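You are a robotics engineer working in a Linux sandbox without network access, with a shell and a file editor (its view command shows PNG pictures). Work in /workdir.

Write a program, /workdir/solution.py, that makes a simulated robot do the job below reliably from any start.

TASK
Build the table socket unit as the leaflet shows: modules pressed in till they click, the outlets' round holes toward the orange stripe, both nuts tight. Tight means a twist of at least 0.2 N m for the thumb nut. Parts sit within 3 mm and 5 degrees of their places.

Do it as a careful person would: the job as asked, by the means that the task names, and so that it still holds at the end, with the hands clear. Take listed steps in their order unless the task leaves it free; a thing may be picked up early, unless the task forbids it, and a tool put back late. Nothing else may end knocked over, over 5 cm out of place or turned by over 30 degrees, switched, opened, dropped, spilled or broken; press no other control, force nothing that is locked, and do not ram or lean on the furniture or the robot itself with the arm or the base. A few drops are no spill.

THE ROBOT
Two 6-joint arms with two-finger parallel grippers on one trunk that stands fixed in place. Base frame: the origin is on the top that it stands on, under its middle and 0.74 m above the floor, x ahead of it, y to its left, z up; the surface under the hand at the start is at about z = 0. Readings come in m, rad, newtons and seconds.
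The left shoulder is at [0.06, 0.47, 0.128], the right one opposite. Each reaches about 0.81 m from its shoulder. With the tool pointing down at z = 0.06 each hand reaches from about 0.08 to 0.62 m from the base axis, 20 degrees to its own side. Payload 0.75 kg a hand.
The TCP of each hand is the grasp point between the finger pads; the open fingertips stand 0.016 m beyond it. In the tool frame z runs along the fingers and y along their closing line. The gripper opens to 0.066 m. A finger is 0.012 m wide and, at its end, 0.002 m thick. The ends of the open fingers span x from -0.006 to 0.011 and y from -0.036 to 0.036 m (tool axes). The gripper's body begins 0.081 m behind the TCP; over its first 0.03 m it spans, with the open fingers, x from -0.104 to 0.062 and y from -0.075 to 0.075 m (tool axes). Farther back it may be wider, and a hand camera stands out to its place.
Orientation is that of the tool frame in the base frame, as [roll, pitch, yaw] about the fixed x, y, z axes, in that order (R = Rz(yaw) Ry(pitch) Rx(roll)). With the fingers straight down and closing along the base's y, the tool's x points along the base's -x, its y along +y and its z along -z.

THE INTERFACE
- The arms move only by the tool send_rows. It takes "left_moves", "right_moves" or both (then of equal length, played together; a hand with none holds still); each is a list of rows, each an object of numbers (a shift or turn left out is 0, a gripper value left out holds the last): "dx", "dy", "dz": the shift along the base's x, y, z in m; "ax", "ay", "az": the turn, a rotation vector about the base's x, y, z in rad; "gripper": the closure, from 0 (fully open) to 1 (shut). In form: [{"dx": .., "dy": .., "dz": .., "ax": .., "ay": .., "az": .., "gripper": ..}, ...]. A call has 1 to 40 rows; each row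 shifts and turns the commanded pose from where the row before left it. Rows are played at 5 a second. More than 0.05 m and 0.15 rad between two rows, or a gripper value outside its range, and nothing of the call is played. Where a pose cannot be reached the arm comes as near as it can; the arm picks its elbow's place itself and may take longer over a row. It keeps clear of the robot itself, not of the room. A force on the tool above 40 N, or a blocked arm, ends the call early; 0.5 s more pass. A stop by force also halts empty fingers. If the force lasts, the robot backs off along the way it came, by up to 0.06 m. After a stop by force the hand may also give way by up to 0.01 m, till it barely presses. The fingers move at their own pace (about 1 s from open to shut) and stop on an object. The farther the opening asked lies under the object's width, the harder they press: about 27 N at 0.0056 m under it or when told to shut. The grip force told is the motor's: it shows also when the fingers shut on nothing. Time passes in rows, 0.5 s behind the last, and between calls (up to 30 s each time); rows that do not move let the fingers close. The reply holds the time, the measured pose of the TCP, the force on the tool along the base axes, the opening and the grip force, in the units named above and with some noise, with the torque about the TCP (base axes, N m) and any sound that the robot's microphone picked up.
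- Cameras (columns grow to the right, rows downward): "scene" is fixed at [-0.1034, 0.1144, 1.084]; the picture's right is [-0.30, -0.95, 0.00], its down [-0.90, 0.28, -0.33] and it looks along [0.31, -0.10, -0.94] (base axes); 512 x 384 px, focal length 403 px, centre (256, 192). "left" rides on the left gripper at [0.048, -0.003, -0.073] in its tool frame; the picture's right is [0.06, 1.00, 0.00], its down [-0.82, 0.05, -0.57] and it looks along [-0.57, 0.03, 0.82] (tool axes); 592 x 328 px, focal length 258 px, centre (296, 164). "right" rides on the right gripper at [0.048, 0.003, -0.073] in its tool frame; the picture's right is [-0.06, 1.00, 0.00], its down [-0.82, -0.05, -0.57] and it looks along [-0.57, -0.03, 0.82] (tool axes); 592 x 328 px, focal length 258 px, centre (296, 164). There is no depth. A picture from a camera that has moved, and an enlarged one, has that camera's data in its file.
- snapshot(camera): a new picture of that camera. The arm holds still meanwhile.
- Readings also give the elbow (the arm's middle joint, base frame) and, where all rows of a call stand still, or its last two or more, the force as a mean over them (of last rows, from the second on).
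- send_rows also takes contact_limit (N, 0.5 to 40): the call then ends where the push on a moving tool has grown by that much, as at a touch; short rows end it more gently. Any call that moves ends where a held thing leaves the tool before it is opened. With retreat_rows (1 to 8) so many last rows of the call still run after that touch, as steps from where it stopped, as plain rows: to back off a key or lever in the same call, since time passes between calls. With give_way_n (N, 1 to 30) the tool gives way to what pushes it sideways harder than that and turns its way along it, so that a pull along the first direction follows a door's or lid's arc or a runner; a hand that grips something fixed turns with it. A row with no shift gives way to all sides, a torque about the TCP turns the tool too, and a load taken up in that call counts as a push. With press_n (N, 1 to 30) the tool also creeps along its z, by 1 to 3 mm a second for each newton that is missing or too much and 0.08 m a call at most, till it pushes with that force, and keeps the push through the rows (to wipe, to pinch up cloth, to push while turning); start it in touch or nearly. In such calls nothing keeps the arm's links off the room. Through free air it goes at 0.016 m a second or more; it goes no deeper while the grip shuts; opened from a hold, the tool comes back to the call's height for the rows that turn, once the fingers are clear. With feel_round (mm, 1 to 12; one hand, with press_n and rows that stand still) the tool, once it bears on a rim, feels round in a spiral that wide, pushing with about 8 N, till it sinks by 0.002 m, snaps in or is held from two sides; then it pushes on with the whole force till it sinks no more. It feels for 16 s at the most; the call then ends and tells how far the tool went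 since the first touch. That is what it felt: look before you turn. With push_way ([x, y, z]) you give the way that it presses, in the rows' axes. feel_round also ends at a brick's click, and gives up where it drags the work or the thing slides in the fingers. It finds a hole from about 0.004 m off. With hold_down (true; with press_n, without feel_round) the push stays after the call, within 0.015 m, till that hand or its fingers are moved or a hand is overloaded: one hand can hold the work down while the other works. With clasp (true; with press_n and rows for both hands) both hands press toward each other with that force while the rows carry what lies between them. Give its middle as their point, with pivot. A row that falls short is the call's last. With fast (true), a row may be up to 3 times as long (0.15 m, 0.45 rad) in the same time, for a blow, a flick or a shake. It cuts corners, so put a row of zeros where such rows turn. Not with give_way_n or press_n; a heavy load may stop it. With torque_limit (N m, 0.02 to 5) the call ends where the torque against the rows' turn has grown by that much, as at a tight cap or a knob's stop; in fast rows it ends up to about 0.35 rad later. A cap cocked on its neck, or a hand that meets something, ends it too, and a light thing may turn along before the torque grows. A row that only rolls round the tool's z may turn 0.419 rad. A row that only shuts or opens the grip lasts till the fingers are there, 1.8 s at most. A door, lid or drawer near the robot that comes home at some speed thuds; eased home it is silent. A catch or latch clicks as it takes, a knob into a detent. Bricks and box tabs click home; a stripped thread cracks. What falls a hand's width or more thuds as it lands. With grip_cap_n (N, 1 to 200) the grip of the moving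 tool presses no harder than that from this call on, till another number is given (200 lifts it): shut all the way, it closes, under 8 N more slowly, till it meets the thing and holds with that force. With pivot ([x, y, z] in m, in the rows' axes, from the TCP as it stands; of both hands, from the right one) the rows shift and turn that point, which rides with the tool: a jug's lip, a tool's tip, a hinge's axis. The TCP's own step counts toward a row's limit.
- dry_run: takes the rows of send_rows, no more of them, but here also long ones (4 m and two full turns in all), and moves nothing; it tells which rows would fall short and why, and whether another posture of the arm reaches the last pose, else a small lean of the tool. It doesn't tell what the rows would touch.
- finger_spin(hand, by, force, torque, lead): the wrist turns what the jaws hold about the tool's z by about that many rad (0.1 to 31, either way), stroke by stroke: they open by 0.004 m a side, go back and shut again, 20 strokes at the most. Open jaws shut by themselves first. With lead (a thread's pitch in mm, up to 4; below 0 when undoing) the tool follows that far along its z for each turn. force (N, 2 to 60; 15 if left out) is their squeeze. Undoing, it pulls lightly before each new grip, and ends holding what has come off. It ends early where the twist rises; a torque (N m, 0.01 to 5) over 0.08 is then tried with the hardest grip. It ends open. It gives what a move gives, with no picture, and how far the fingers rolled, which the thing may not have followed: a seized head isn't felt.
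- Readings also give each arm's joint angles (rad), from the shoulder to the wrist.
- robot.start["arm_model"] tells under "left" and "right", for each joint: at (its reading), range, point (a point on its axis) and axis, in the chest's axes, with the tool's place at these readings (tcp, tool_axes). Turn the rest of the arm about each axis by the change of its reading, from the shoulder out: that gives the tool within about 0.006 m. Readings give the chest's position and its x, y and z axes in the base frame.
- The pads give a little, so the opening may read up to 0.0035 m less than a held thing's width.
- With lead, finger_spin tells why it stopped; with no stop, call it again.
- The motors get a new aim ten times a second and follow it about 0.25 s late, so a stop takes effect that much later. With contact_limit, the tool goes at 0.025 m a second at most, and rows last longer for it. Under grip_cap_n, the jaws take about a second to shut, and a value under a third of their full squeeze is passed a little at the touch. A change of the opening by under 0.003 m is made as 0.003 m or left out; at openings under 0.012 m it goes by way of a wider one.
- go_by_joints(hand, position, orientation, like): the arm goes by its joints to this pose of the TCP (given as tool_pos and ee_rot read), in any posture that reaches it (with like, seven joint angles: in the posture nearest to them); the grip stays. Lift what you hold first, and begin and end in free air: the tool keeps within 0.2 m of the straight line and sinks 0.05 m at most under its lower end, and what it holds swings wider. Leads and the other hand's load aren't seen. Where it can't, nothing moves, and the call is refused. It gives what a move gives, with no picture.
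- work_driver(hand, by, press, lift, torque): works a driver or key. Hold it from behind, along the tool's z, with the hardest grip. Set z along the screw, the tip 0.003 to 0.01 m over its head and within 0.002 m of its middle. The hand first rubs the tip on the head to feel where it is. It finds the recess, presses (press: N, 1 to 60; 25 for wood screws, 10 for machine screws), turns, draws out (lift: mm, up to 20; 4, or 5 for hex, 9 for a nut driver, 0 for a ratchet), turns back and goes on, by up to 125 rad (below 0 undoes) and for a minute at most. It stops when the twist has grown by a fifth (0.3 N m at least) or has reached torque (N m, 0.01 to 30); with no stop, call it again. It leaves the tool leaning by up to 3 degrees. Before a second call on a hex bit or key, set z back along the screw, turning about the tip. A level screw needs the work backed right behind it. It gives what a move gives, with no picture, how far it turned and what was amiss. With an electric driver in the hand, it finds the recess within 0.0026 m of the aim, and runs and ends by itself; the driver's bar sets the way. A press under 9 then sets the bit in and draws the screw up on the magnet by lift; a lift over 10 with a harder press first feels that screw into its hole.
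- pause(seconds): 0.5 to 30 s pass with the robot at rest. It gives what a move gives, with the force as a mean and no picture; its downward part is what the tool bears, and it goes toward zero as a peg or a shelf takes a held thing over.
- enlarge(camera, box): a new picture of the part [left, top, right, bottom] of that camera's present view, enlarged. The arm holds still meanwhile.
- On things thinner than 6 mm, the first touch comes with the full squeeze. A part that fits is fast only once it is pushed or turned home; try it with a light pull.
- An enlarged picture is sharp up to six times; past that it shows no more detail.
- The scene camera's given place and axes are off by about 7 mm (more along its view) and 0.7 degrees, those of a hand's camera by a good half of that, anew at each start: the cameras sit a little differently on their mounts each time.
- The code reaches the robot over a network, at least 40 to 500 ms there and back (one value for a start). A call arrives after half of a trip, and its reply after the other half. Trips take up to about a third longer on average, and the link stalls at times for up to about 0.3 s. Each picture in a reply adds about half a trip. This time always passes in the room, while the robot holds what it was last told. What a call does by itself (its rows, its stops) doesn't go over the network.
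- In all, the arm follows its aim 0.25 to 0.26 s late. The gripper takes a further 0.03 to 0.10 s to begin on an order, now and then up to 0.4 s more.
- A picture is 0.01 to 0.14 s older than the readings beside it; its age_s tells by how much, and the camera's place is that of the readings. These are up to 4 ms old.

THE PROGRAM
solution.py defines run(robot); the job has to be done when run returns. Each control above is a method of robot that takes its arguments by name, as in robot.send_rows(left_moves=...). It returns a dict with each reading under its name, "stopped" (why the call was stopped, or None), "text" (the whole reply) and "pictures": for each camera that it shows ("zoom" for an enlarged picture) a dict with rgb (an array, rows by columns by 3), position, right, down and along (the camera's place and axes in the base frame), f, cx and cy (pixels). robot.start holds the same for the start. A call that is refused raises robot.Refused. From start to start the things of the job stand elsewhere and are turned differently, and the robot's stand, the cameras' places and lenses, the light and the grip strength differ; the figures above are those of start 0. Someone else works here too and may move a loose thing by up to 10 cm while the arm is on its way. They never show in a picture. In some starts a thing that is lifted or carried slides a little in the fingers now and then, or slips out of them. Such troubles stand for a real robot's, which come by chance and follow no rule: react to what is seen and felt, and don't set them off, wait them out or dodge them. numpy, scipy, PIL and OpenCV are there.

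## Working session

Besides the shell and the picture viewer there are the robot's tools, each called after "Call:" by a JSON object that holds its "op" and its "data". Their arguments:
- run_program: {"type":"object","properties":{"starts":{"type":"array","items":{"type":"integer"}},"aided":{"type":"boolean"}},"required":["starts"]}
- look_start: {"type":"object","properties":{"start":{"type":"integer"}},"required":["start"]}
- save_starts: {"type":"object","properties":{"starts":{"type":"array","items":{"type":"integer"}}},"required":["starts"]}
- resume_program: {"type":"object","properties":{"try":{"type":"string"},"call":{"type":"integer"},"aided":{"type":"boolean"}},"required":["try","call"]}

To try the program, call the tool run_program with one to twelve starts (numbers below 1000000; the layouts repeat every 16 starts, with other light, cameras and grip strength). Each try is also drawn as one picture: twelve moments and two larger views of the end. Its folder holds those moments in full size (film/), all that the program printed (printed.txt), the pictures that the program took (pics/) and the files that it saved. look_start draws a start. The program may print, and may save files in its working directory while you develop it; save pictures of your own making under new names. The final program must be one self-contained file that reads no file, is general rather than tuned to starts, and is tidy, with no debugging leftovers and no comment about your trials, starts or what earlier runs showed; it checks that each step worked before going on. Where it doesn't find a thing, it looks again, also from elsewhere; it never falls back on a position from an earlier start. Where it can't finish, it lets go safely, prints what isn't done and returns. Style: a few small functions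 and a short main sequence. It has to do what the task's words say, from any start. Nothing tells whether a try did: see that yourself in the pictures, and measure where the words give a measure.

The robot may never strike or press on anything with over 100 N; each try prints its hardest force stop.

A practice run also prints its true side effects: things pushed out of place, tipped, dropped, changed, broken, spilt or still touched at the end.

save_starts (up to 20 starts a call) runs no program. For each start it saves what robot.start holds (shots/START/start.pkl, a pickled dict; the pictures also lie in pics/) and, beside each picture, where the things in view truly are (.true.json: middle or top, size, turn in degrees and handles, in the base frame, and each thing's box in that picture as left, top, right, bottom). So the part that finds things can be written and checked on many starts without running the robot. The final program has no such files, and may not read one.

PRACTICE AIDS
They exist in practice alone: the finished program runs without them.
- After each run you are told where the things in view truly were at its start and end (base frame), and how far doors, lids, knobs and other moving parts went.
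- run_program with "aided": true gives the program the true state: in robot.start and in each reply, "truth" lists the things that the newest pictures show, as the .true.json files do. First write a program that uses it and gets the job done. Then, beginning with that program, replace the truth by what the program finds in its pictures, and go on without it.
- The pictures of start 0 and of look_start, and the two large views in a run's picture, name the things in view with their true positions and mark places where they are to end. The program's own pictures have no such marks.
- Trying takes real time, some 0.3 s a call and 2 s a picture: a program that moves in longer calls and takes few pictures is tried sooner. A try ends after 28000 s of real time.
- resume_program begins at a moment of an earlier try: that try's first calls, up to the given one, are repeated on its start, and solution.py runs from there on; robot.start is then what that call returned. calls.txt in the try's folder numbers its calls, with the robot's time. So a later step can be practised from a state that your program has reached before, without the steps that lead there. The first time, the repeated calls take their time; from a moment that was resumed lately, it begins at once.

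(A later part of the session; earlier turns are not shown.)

View /tmp/a.png

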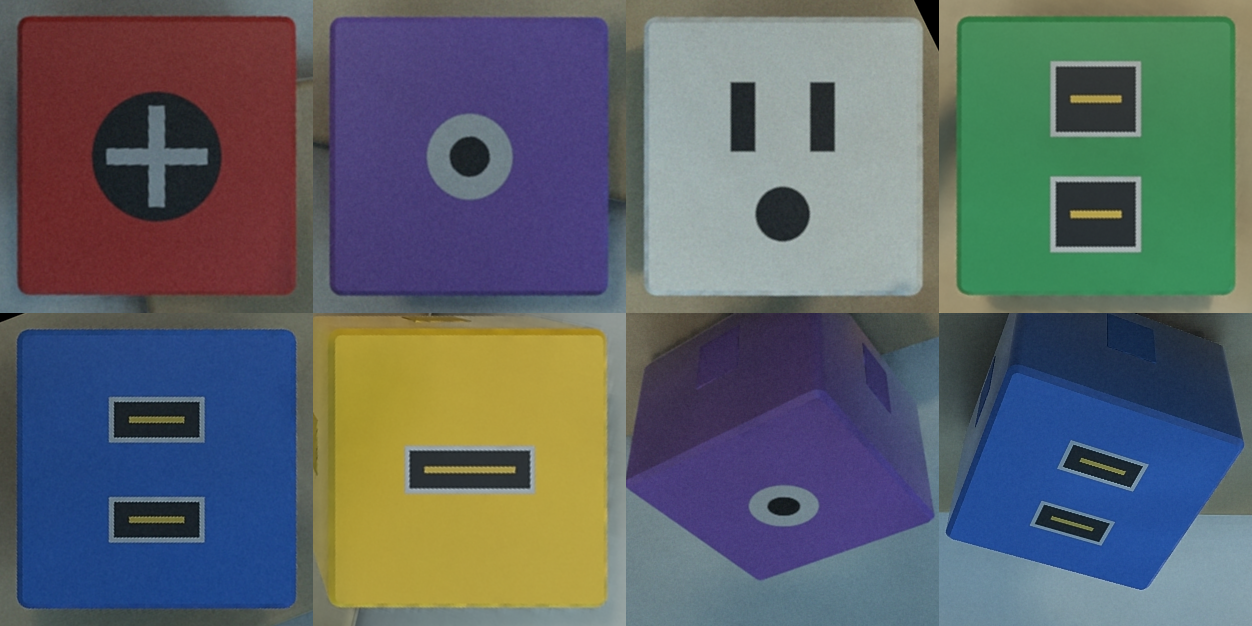

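```bash
cd /workdir; ls; ls src dev; wc -l src/*.py
```

```text
__pycache__
dev
pics
runs
shots
solution.py
src
start0
dev:
a.png
a1.py
a2.py
b.png
base.py
build.sh
core.py
e_collect.py
e_geo.py
e_geo2.py
e_hyst.py
e_hyst2.py
e_ins.py
fits5.pkl
g1.py
g2.py
g3.py
g4.py
g5.py
g6.py
g7.py
kin.py
lg.sh
m0.png
m1.png
m2.png
m3.png
mont.py
t1.py
t10.py
t11.py
t12.py
t13.py
t14.py
t15.py
t16.py
t17.py
t18.py
t2.py
t3.py
t4.py
t5.py
t6.py
t7.py
t8.py
t9.py
tile.py
tt.py
v1.py
vis0.py

src:
a_base.py
b_shapes.py
c_view.py
d_arm.py
e_calib.py
f_parts.py
g_bench.py
h_handle.py
y_dev.py
   65 src/a_base.py
   83 src/b_shapes.py
  160 src/c_view.py
  143 src/d_arm.py
   24 src/e_calib.py
   49 src/f_parts.py
  138 src/g_bench.py
   65 src/h_handle.py
   26 src/y_dev.py
  753 total
```

```bash
cd /workdir; cat src/a_base.py src/b_shapes.py src/c_view.py
```

```text
"""Builds the table socket unit: eight modules, the face plate and two thumb nuts.

Poses are 4 x 4 matrices in the base frame. A part's own frame lies in the middle of its top,
with z up. Every part is measured with the hand cameras right before it is taken or put in.
"""
from functools import cached_property
from itertools import product

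import cv2
import numpy as np
from numpy import pi, radians
from numpy.linalg import inv, norm
from scipy.optimize import least_squares
from scipy.spatial.transform import Rotation

MM = 1e-3
RANDOM = np.random.default_rng(0)


class Trouble(Exception):
    """A step did not work out."""


# ---------------------------------------------------------------- poses

def shift(x=0.0, y=0.0, z=0.0):
    return pose_of([x, y, z, 0, 0, 0])


def turn(x=0.0, y=0.0, z=0.0):
    return pose_of([0, 0, 0, x, y, z])


def pose_of(vector):
    """Pose, or stack of poses, from a shift and a rotation vector."""
    rows = np.array(vector, float).reshape(-1, 6)
    poses = np.tile(np.eye(4), (len(rows), 1, 1))
    poses[:, :3, :3], poses[:, :3, 3] = Rotation.from_rotvec(rows[:, 3:]).as_matrix(), rows[:, :3]
    return poses.reshape(np.shape(vector)[:-1] + (4, 4))


def vector_of(pose):
    return np.r_[pose[:3, 3], Rotation.from_matrix(pose[:3, :3]).as_rotvec()]


def step_between(start, end):
    """Shift and turn, in base axes, that lead from one pose to another."""
    return np.r_[end[:3, 3] - start[:3, 3], vector_of(end @ inv(start))[3:]]


def apply(pose, points):
    return points @ np.swapaxes(pose[..., :3, :3], -1, -2) + pose[..., None, :3, 3]


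def spread(mm, degrees):
    """Uncertainty of a pose along and about its own axes."""
    return np.r_[np.ones(3) * mm * MM, np.ones(3) * radians(degrees)]


def tilt_of(pose):
    return np.arccos(np.clip(pose[2, 2], -1, 1))


DOWN = turn(y=pi)


# ---------------------------------------------------------------- the kit, in mm

BAYS = [(52 * (column - 1.5), 52 * (0.5 - row)) for row in range(2) for column in range(4)]
LEAFLET = ["charger", "video", "network", "audio", "fuse", "outlet", "outlet", "outlet"]
STUDS = [-122, 122]
PITCH = 52 * MM
SEATED, STUD_TOP, PLATE_TOP = 12, 19, 5          # heights over the housing's top
EITHER, LIGHT, DARK = 0, 1, -1                   # an outline's inside against its outside


def outline(corners, inside=EITHER, step=4, closed=True):
    """Samples along a polygon: point, tangent (lighter side to its left), whether that counts."""
    corners, rows = np.array(corners, float), []
    for a, b in list(zip(corners, np.roll(corners, -1, 0)))[:None if closed else -1]:
        count = max(1, round(norm(b - a) / step))
        tangent = (b - a) / norm(b - a) * (inside or 1)
        rows += [[*(a + (b - a) * (k + 0.5) / count) * MM, *tangent, abs(inside)] for k in range(count)]
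    return np.array(rows)


def rectangle(x, y, z, length, width, inside=EITHER, step=4):
    signs = [(-1, -1), (1, -1), (1, 1), (-1, 1)]
    return outline([(x + i * length / 2, y + j * width / 2, z) for i, j in signs], inside, step)


def circle(x, y, z, diameter, inside=EITHER, count=12):
    radius = diameter / 2 / np.cos(pi / count)
    angles = np.arange(count) * 2 * pi / count
    return outline([(x + radius * np.cos(a), y + radius * np.sin(a), z) for a in angles], inside, 99)


def block(x, y, top, length, width, height):
    """A solid that hides what is behind it, as the map of the cube from -1 to 1 onto it."""
    return shift(x * MM, y * MM, (top - height / 2) * MM) @ np.diag([*np.r_[length, width, height] * MM / 2, 1])


class Shape:
    """The edges that a thing shows and the solids that it is made of."""

    def __init__(self, edges=(), solids=()):
        self.edges, self.solids = np.vstack([np.zeros((0, 7)), *edges]), list(solids)

    def at(self, pose):
        edges = np.c_[apply(pose, self.edges[:, :3]), self.edges[:, 3:6] @ pose[:3, :3].T, self.edges[:, 6]]
        return Shape([edges], [pose @ solid for solid in self.solids])

    def __add__(self, other):
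        return Shape([self.edges, other.edges], self.solids + other.solids)


MARKS = {
    "charger": Shape(rectangle(0, y, 0, 13.5, 5.5, DARK, 3) for y in (-7.8, 7.8)),
    "video": Shape([rectangle(0, 0, 0, 19.5, 6.2, DARK, 2)]),
    "network": Shape(rectangle(0, y, 0, 12.6, 10.3, DARK, 3) for y in (-9, 9)),
    "audio": Shape([circle(0, 0, 0, 14, LIGHT, 16), circle(0, 0, 0, 6.5, DARK)]),
    "fuse": Shape([circle(0, 0, 0, 20.3, DARK, 24)]),
    "outlet": Shape([rectangle(x, 6.3, 0, 3.6, 10.6, DARK, 3) for x in (-6.3, 6.3)] + [circle(0, -9, 0, 8.4, DARK)]),
}
CUBE = Shape([rectangle(0, 0, -0.5, 44, 44), rectangle(0, 0, -35.5, 44, 44, step=7)]
             + [outline([(x, y, -2), (x, y, -34)], step=6, closed=False) for x, y in product((-22, 22), repeat=2)],
             [block(0, 0, -0.7, 43.6, 43.6, 34.6)])
HOUSING = Shape([rectangle(0, 0, 0, 280, 125, DARK, 7), rectangle(0, -56, 0, 200, 8, LIGHT, 7)]
                + [rectangle(x, y, 0, 46, 46, DARK, 7) for x, y in BAYS]
                + [rectangle(x + side, y, -25.6, 4, 12, LIGHT) for x, y in BAYS for side in (-9, 9)],
                [block(0, y, -0.3, 280, width, 31) for y, width in ((-55.7, 13.4), (0, 6), (55.7, 13.4))]
                + [block(x, 0, -0.3, 39 if abs(x) > 100 else 6, 125, 31) for x in (-120.5, -52, 0, 52, 120.5)])
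PLATE = Shape([rectangle(0, 0, 0, 280, 125, LIGHT, 7)] + [rectangle(x, y, 0, 46.5, 46.5, DARK, 7) for x, y in BAYS]
              + [circle(x, 0, 0, 8.7, DARK) for x in STUDS] + [rectangle(0, 0, 19, 100, 4, LIGHT, 7)],
              [block(0, 0, 18.7, 99.6, 3.6, 19)])
NUT = Shape([circle(0, 0, 0, 26.5, DARK, 24), circle(0, 0, -18, 26.5, DARK, 24)],
            [turn(z=a) @ block(0, 0, -0.3, 24, 9.9, 17.4) for a in np.arange(4) * pi / 4])


def fingertips(opening):
    """The edges of the two fingers that the hand's camera sees, in the tool frame."""
    edges = []
    for side in (-1, 1):
        y = opening / MM / 2
        corners = [(14.9, y + 7.75, -9), (8.4, y + 1.5, 16), (8.4, y, 16), (-1.8, y, 16), (-12.2, y + 2.75, -9)]
        edges.append(outline(np.array(corners) * [1, side, 1], DARK * side, 1.5, closed=False))
    return Shape(edges)


# ---------------------------------------------------------------- seeing

DIRECTIONS = 16
FINGER_RIM = np.array([(-42, 10, -80), (-3, -0.8, 17), (9, -0.8, 17), (9, 2.5, 17), (22.5, 14, -30), (22.5, 90, -30),
                       (-42, 120, -80)]) * MM


class View:
    """A picture of a hand's camera, with its pose and the part that the fingers leave free."""

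    def __init__(self, picture, camera, tool, opening):
        self.rgb, self.camera, self.tool = picture["rgb"], camera, tool
        self.focal, self.centre = picture["f"], np.array([picture["cx"], picture["cy"]]) - 0.5
        self.size = np.array(self.rgb.shape[1::-1])
        self.smooth = cv2.GaussianBlur(self.rgb.astype(np.float32), (0, 0), 0.8)
        self.free = np.zeros(self.rgb.shape[:2], np.uint8)
        self.free[3:-3, 3:-3] = 1
        for side in (-1, 1) if opening is not None else ():
            rim = self.pixels(apply(tool, (FINGER_RIM + [0, opening / 2, 0]) * [1, side, 1]))
            cv2.fillPoly(self.free, [rim.astype(np.int32)], 0)

    @cached_property
    def distances(self):
        """Distance to the nearest edge for each direction: with its light side, then regardless."""
        image = np.sqrt(cv2.GaussianBlur(self.smooth, (0, 0), 0.7) + 4)
        slopes = [cv2.Sobel(image, cv2.CV_32F, *order) for order in ((1, 0), (0, 1))]
        channel = np.hypot(*slopes).argmax(2)[..., None]
        dx, dy = (np.take_along_axis(slope, channel, 2)[..., 0] for slope in slopes)
        edge = cv2.Canny((dx * 100).astype(np.int16), (dy * 100).astype(np.int16), 50, 90, L2gradient=True) > 0
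        direction = np.arctan2(dy, dx) / (2 * pi) * DIRECTIONS
        near = [edge & (abs((direction - k + DIRECTIONS / 2) % DIRECTIONS - DIRECTIONS / 2) < 1)
                for k in range(DIRECTIONS)]
        maps = np.array([cv2.distanceTransform(np.uint8(~found), cv2.DIST_L2, 3) for found in near])
        return np.concatenate([maps, np.minimum(maps, np.roll(maps, DIRECTIONS // 2, 0))])

    def pixels(self, points):
        local = apply(inv(self.camera), points)
        return local[..., :2] / np.maximum(local[..., 2:], MM) * self.focal + self.centre

    def on_level(self, pixels, height):
        """Where the rays through these pixels come down to a height."""
        rays = np.c_[(pixels - self.centre) / self.focal, np.ones(len(pixels))] @ self.camera[:3, :3].T
        return self.camera[:3, 3] + rays * (height - self.camera[2, 3]) / np.minimum(rays[:, 2:], -0.01)

    def index(self, pixels):
        column, row = np.moveaxis(np.clip(pixels + 0.5, 0, self.size - 1).astype(int), -1, 0)
        return row, column

    def project(self, poses, edges):
        """Pixels of edge samples, and their normals toward the lighter side."""
        local = inv(self.camera) @ poses
        points = apply(local, edges[:, :3])
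        tangents = edges[:, 3:6] @ np.swapaxes(local[..., :3, :3], -1, -2)
        flat = points[..., :2] / np.maximum(points[..., 2:], MM)
        along = tangents[..., :2] - flat * tangents[..., 2:]
        return flat * self.focal + self.centre, along[..., ::-1] * [1, -1]

    def visible(self, pose, shape, solids=()):
        """The edge samples that neither the fingers, nor the thing itself, nor other solids hide."""
        points = apply(pose, shape.edges[:, :3])
        seen = self.free[self.index(self.pixels(points))] > 0
        for solid in [pose @ own for own in shape.solids] + list(solids):
            eye = apply(inv(solid), self.camera[None, :3, 3])
            rays = apply(inv(solid), points) - eye + 1e-12
            low, high = np.sort([(-1 - eye) / rays, (1 - eye) / rays], 0)
            seen &= low.max(1) > np.minimum(high.min(1), 1)
        return shape.edges[seen]

    def mismatch(self, poses, edges, reach):
        """For each pose, how far the edges lie from like ones in the picture, from 0 to 1."""
        pixels, normals = self.project(poses, edges)
        direction = np.round(np.arctan2(normals[..., 1], normals[..., 0]) / (2 * pi) * DIRECTIONS).astype(int)
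        where = self.index(pixels)
        distance = self.distances[(direction % DIRECTIONS + DIRECTIONS * (edges[:, 6] == 0), *where)]
        return (np.where(self.free[where], np.minimum(distance / reach, 1), 0.7).sum(-1) + 1) / (len(edges) + 1)

    def match(self, pose, edges, reach):
        """The picture's edge next to each sample: its pixel, its normal and whether there is one."""
        pixels, normals = self.project(pose, edges)
        normals /= norm(normals, axis=1, keepdims=True) + 1e-12
        offsets = np.arange(-reach - 1, reach + 1.1, 0.25)
        line = np.float32(pixels[:, None] + offsets[:, None] * normals[:, None])
        colours = cv2.remap(self.smooth, line[..., 0], line[..., 1], cv2.INTER_LINEAR, borderMode=cv2.BORDER_REPLICATE)
        slope, offsets = colours[:, 4:] - colours[:, :-4], offsets[2:-2]
        rising = slope.max(2) + slope.min(2) >= 0
        strength = norm(slope, axis=2) * (rising | (edges[:, 6:] == 0))
        best = (strength * np.exp(-0.5 * (offsets / reach) ** 2)).argmax(1)
        weight = np.exp(-0.5 * (offsets - offsets[best, None]) ** 2) * strength ** 4 + 1e-9
        offset = (weight * offsets).sum(1) / weight.sum(1)
        found = (strength[np.arange(len(best)), best] > 4) & (abs(offsets[best]) < reach)
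        return pixels + offset[:, None] * normals, normals, found


def search(view, shape, guess, sigma, solids=(), rounds=12, count=300):
    """Cross-entropy search for the pose, near a guess, at which a shape's edges meet the picture's."""
    mean, covariance = np.zeros(6), np.diag(sigma ** 2)
    scale = view.focal / norm(guess[:3, 3] - view.camera[:3, 3])
    for reach in np.geomspace(np.clip(2 * scale * sigma[:3].max(), 4, 16), 2.5, rounds):
        edges = view.visible(guess @ pose_of(mean), shape, solids)
        if len(edges) < 8:
            break
        tries = RANDOM.multivariate_normal(mean, covariance, count)
        tries[0] = mean
        cost = view.mismatch(guess @ pose_of(tries), edges[::1 + len(edges) // 250], reach)
        best = tries[np.argsort(cost + 0.002 * ((tries / sigma) ** 2).sum(1))[:count // 10]]
        moved, mean = best.mean(0) - mean, best.mean(0)
        covariance = 1.2 * np.cov(best.T) + 0.15 * np.outer(moved, moved) + 0.1 * covariance
    return guess @ pose_of(mean)


def refine(view, shape, pose, guess, sigma, solids=()):
    """Fits a pose to a fraction of a pixel. Its score is about the share of the edges that were found."""
    offset, score = vector_of(inv(guess) @ pose) / sigma, 0.0
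    for reach in (4, 3, 2, 2):
        edges = view.visible(pose, shape, solids)
        if len(edges) < 8:
            return pose, 0.0
        pixels, normals, found = view.match(pose, edges, reach)

        def misses(x):
            miss = ((view.project(guess @ pose_of(x * sigma), edges)[0] - pixels) * normals).sum(1)[found]
            return np.r_[np.sign(miss) * np.sqrt(np.log1p((5 * miss / reach) ** 2)), x]

        result = least_squares(misses, offset, max_nfev=20)
        offset, score = result.x, (abs(result.fun[:-6]) < 1.4).sum() / (len(edges) + 0.05 * len(shape.edges))
        pose = guess @ pose_of(offset * sigma)
    return pose, score


def fit(view, shape, guess, sigma, solids=()):
    return refine(view, shape, search(view, shape, guess, sigma, solids), guess, sigma, solids)


def best_fit(view, shape, guesses, sigma, solids=()):
    return max((fit(view, shape, guess, sigma, solids) for guess in guesses), key=lambda found: found[1])


def fit_grid(view, shape, guess, solids=()):
    """Fits the housing or the plate, and makes sure that it is neither a bay off nor the wrong way round."""
    sigma = spread(10, 4)
    pose, _ = fit(view, shape, guess, sigma, solids)
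    others = [pose @ pose_of([x, y, 0, 0, 0, a]) for x, y, a in product((0, -PITCH, PITCH), (0, -PITCH, PITCH), (0, pi))]
    others.sort(key=lambda other: view.mismatch(other, view.visible(other, shape, solids), 3))
    return max((refine(view, shape, other, other, sigma, solids) for other in [pose] + others[:4]),
               key=lambda found: found[1])


def scan(view, shape, height):
    """Level poses of a large flat shape anywhere in the work area, the likeliest first."""
    edges = shape.edges[abs(shape.edges[:, 2]) < MM][::3]
    grid = np.mgrid[0.1:0.53:0.012, -0.24:0.25:0.012, height:1:1, 0:1, 0:1, 0:2 * pi:0.12].reshape(6, -1).T
    reach = 0.01 * view.focal / apply(inv(view.camera), grid[:, :3])[:, 2:].clip(0.1)
    parts = np.array_split(np.arange(len(grid)), 40)
    cost = np.concatenate([view.mismatch(pose_of(grid[part]), edges, reach[part]) for part in parts])
    for _ in range(12):
        best = grid[cost.argmin()]
        cost[norm((grid - best) / [0.04, 0.04, 1, 1, 1, 0.3], axis=1) < 1] = 1
        yield pose_of(best)
```

```bash
cd /workdir; cat src/d_arm.py src/e_calib.py src/f_parts.py
```

```text
# ---------------------------------------------------------------- moving

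JOINT_LOW = np.array([-2.9, -1.5, 0.3, -2.9, 0.3, -2.9])
JOINT_HIGH = np.array([2.9, 1.35, 2.8, 2.9, 2.1, 2.9])
ELBOW_CRANK = 0.196                                       # the upper arm's angle to the line shoulder - elbow
HAND_CORNERS = np.array([*product((-104, -20, 62), (-75, 0, 75), (-81, -111)), (75, 0, -60), (0, 0, -200)]) * MM
WALL_Y, WORK_TOP, MAST_RADIUS, CARRY_HEIGHT = -0.59, 0.06, 0.04, 0.125
LEANS = radians([0, 8, -8, 15, -15, 22, -22, 29, -29, 36, -36])
FULL_OPENING, FINGERTIPS = 66 * MM, shift(x=3.3 * MM, z=16 * MM)
ROW_KEYS = ("dx", "dy", "dz", "ax", "ay", "az")


def camera_pose(picture):
    pose = shift(*picture["position"])
    pose[:3, :3] = Rotation.from_matrix(np.array([picture[k] for k in ("right", "down", "along")]).T).as_matrix()
    return pose


class Arm:
    """One arm with its gripper and camera. Poses in and out are true ones, not the motors' readings."""

    def __init__(self, robot, side):
        self.robot, self.side, self.outward = robot, side, 1 if side == "left" else -1
        model = robot.start["arm_model"][side]
        joints = np.array([*np.array(model["point"])[[1, 3, 5]], model["tcp"]]) + robot.start["chest position"]
        self.shoulder, self.links = joints[0], norm(np.diff(joints, axis=0), axis=1)
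        self.zero, self.lag, self.leaflet = np.zeros(6), np.zeros(6), (0.5, 0.0)
        self.read(robot.start)
        self.mount = self.rough_mount = inv(self.pose) @ camera_pose(robot.start["pictures"][side])

    def forward(self, q):
        upper, fore, hand = self.links
        return (shift(*self.shoulder) @ turn(z=q[0]) @ turn(y=q[1]) @ shift(z=upper) @ turn(y=q[2])
                @ pose_of([0, 0, fore, 0, 0, q[3]]) @ turn(y=q[4]) @ pose_of([0, 0, hand, 0, 0, q[5]]))

    def inverse(self, pose):
        """Joint angles for a tool pose, with the elbow up; the arm stretched where it is too far."""
        upper, fore, hand = self.links
        x, y, z = wrist = pose[:3, 3] - hand * pose[:3, 2] - self.shoulder
        elbow = np.arccos(np.clip((wrist @ wrist - upper ** 2 - fore ** 2) / (2 * upper * fore), -1, 1))
        waist = np.arctan2(y, x)
        shoulder = np.arctan2(np.hypot(x, y), z) - np.arctan2(fore * np.sin(elbow), upper + fore * np.cos(elbow))
        rest = inv(turn(z=waist) @ turn(y=shoulder + elbow)) @ pose
        return np.array([waist, shoulder, elbow, np.arctan2(rest[1, 2], rest[0, 2]), tilt_of(rest),
                         np.arctan2(rest[2, 1], -rest[2, 0])])

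    def slack(self, q):
        """How far friction keeps each joint behind its command; at the shoulder it grows with the reach."""
        reach = self.links[0] * np.sin(q[1]) + self.links[1] * np.sin(q[1] + q[2])
        return np.array([1.6, 26 * reach, 5.5, 1.8, 1.5, 1.5]) * 1e-3

    def wall_room(self, q):
        """Room between the wall and the elbow, which swings back when the hand works near the shoulder."""
        behind = self.links[0] * np.sin(ELBOW_CRANK - q[1]) + 0.02
        return self.shoulder[1] - behind * np.sin(q[0]) - 0.05 * np.cos(q[0]) - WALL_Y

    def strain(self, pose):
        """How cramped a tool pose is: 0 with room all round, 1 at a joint's end or against something."""
        q, (x, y, z) = self.inverse(pose), apply(pose, HAND_CORNERS).T
        gaps = [self.wall_room(q), y.min() - WALL_Y, z.min() - WORK_TOP, np.hypot(x, y).min() - MAST_RADIUS,
                np.maximum(self.leaflet[0] + 0.7 * z - x, abs(y - self.leaflet[1]) - 0.3).min()]
        room = np.r_[np.minimum(q - JOINT_LOW, JOINT_HIGH - q) / 0.25, np.array(gaps) / 0.02]
        return (np.maximum(1 - room, 0) ** 2).sum()

    def aim(self, point, distance, lean=None, roll=0.0):
        """A pose with the fingers pointing at a point; if no lean is given, the least that is easy."""
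        if lean is None:
            poses = [self.aim(point, distance, lean, roll) for lean in LEANS]
            return poses[np.argmin([self.strain(pose) + lean ** 2 for pose, lean in zip(poses, LEANS)])]
        outward = np.arctan2(*(point - self.shoulder)[1::-1])
        return shift(*point) @ turn(z=outward) @ turn(y=pi - lean) @ pose_of([0, 0, -distance, 0, 0, roll])

    def overlook(self, x, aside, z, lean):
        """A pose over this arm's side of the table with the camera looking ahead."""
        return shift(x, aside * self.outward, z) @ turn(y=pi - lean)

    def read(self, reply):
        pose = shift(*reply[self.side + "_tool_pos"])
        pose[:3, :3] = Rotation.from_euler("xyz", reply[self.side + "_ee_rot"]).as_matrix()
        self.q, self.opening = self.inverse(pose), reply[self.side + "_width"]
        self.force = np.array(reply[self.side + "_ft_force"])
        return reply

    @property
    def pose(self):
        return self.forward(self.q + self.zero)

    def look(self, at_fingers=False):
        picture = self.robot.snapshot(camera=self.side)["pictures"][self.side]
        return View(picture, self.pose @ self.mount, self.pose, None if at_fingers else self.opening)

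    def send(self, rows, **options):
        return self.read(self.robot.send_rows(**{self.side + "_moves": rows}, **options))

    def follow(self, path, rest=1, **options):
        """Goes through true joint angles, each command leading its joint by the friction's lag."""
        start, lag = self.q, self.lag
        previous, command, rows = start, self.forward(start + lag), []
        for q in np.array(path) - self.zero:
            lag = np.where(abs(q - previous) > 3e-4, np.sign(q - previous) * self.slack(q), lag)
            step = step_between(command, self.forward(q + lag))
            count = int(max(norm(step[:3]) / 0.049, norm(step[3:]) / 0.148)) + 1
            rows += [dict(zip(ROW_KEYS, (step / count).tolist()))] * count
            previous, command = q, self.forward(q + lag)
        rows += [{}] * rest
        for first in range(0, len(rows), 40):
            reply = self.send(rows[first:first + 40], **options)
            if reply["stopped"]:
                break
        self.lag = lag * (not reply["stopped"])
        return reply

    def line(self, goal, speed=0.1, **options):
        """Moves the tool in a straight line."""
        start = self.pose
        step = vector_of(inv(start) @ goal)
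        count = int(max(norm(step[:3]) / speed, norm(step[3:]) / 0.5) * 5) + 1
        return self.follow([self.inverse(start @ pose_of(step * k / count)) for k in range(1, count + 1)], **options)

    def swing(self, goal):
        """Goes up to the carrying height, across by the joints and down to a pose."""
        start, end = self.q + self.zero, self.inverse(goal)
        count = int(max(abs(end - start).max() / 0.11, norm(step_between(self.pose, goal)[:3]) / 0.035)) + 1
        path = []
        for pose in map(self.forward, np.linspace(start, end, count + 1)):
            pose = shift(z=max(0, CARRY_HEIGHT - pose[2, 3])) @ pose
            while self.wall_room(self.inverse(pose)) < 0.01:
                pose = shift(x=2 * MM) @ pose
            path.append(self.inverse(pose))
        return self.follow(path + [end], rest=2)

    def press(self, way, force, rows=2, **options):
        """Pushes along a way with a force and eases off again; gives what the robot reports."""
        reply = self.send([{}] * rows, press_n=force, push_way=way.tolist(), **options)
        if not reply["stopped"]:
            self.send([dict(zip(ROW_KEYS, (way * MM).tolist()))] * 8, contact_limit=0.5)
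        self.lag = np.zeros(6)
        return reply["text"]

    def grip(self, opening, **options):
        return self.send([{"gripper": float(np.clip(1 - opening / FULL_OPENING, 0, 1))}], **options)


def calibrate(sightings, housing):
    """Finds the joints' zeros and the cameras' aim from views of the housing; gives the housing's pose.

    A sighting is an arm, its joint readings and the housing's pose in the frame of its camera.
    """
    arms = list(dict.fromkeys(arm for arm, _, _ in sightings))
    sigma = np.r_[radians([1, 1.5, 1.5, 3, 3, 3]), spread(0.3, 0.4)]

    def unpack(x):
        return {arm: (own[:6], FINGERTIPS @ pose_of(own[6:]) @ inv(FINGERTIPS) @ arm.rough_mount)
                for arm, own in zip(arms, x[6:].reshape(-1, 12) * sigma)}

    def misses(x):
        models, pose = unpack(x), housing @ pose_of(x[:6] * spread(10, 3))
        errors = [vector_of(inv(pose) @ arm.forward(q + models[arm][0]) @ models[arm][1] @ seen) / spread(0.7, 0.25)
                  for arm, q, seen in sightings]
        return np.r_[np.arcsinh(np.ravel(errors)), x[6:]]

    x = least_squares(misses, np.zeros(6 + 12 * len(arms))).x
    for arm, model in unpack(x).items():
        arm.zero, arm.mount = model
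    return housing @ pose_of(x[:6] * spread(10, 3))


# ---------------------------------------------------------------- finding the small parts

HUES = {"fuse": (0, 14), "video": (50, 16), "network": (145, 35), "charger": (225, 25), "audio": (265, 28)}
SYMMETRY = {"outlet": 1, "charger": 2, "video": 2, "network": 2, "fuse": 4, "audio": 4, "plate": 2, "nut": 12}
TOP_HEIGHT = {**dict.fromkeys(MARKS, 0.045), "nut": 0.027, "plate": 0.024, "housing": 0.047}
SHAPES = {**{kind: CUBE + marks + marks for kind, marks in MARKS.items()}, "nut": NUT, "plate": PLATE}
MAP_X, MAP_Y = np.mgrid[0.04:0.57:0.002, -0.56:0.56:0.002]


def disc(radius):
    return cv2.getStructuringElement(cv2.MORPH_ELLIPSE, (2 * radius + 1,) * 2)


def spots(view, kind):
    """Places in a view that look like a kind of part, the likeliest first."""
    points = np.dstack([MAP_X, MAP_Y, np.full_like(MAP_X, TOP_HEIGHT[kind] - 0.006)])
    pixels = np.float32(view.pixels(points))
    free = view.free[view.index(pixels)] > 0
    top_view = cv2.remap(view.smooth, pixels[..., 0], pixels[..., 1], cv2.INTER_LINEAR)
    hue, saturation, value = cv2.split(cv2.cvtColor(top_view, cv2.COLOR_RGB2HSV))
    if kind == "nut":
        around = cv2.morphologyEx(value * free, cv2.MORPH_CLOSE, disc(13))
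        likeness = cv2.blur(np.float32(free & (value < 0.5 * around) & (saturation < 0.6)), (11, 11))
    elif kind == "outlet":
        light = top_view.min(2) * free
        around = cv2.morphologyEx(light, cv2.MORPH_CLOSE, disc(4))
        white = cv2.blur(np.float32((saturation < 0.35) & (light > 0.7 * np.percentile(light[free], 80))), (17, 17))
        likeness = (6 * cv2.blur(np.float32(free & (light < 0.65 * around)), (15, 15))).clip(0, 1) * white
    else:
        middle, width = HUES[kind]
        coloured = (abs((hue - middle + 180) % 360 - 180) < width) & (saturation > 0.4) & (value > 50)
        likeness = cv2.blur(np.float32(free & coloured), (21, 21))
    likeness = cv2.GaussianBlur(likeness, (0, 0), 3)
    peaks = (likeness == cv2.dilate(likeness, disc(12))) & (likeness > 0.25)
    return [np.r_[point[:2], TOP_HEIGHT[kind]] for point in points[peaks][np.argsort(-likeness[peaks])]]


def fit_part(view, kind, point, solids=()):
    """The pose and score of a roughly upright module or nut near a point."""
    shape, sigma = SHAPES[kind], spread([5, 5, 4], [9, 9, 8])
    grid = np.mgrid[-0.009:0.01:0.003, -0.009:0.01:0.003, 0:1, 0:1, 0:1, 0:2 * pi / SYMMETRY[kind]:pi / 18]
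    poses = shift(*point) @ pose_of(grid.reshape(6, 49, -1).T)
    reach = 0.005 * view.focal / norm(point - view.camera[:3, 3])
    cost = view.mismatch(poses, shape.edges[shape.edges[:, 2] > -MM], reach)
    pose, _ = best_fit(view, shape, [poses[k, cost[k].argmin()] for k in np.argsort(cost.min(1))[:3]], sigma, solids)
    turned = [pose @ turn(z=k * pi / 2) for k in range(max(1, 4 // SYMMETRY[kind]))]
    return max((refine(view, shape, guess, guess, sigma, solids) for guess in turned), key=lambda found: found[1])
```

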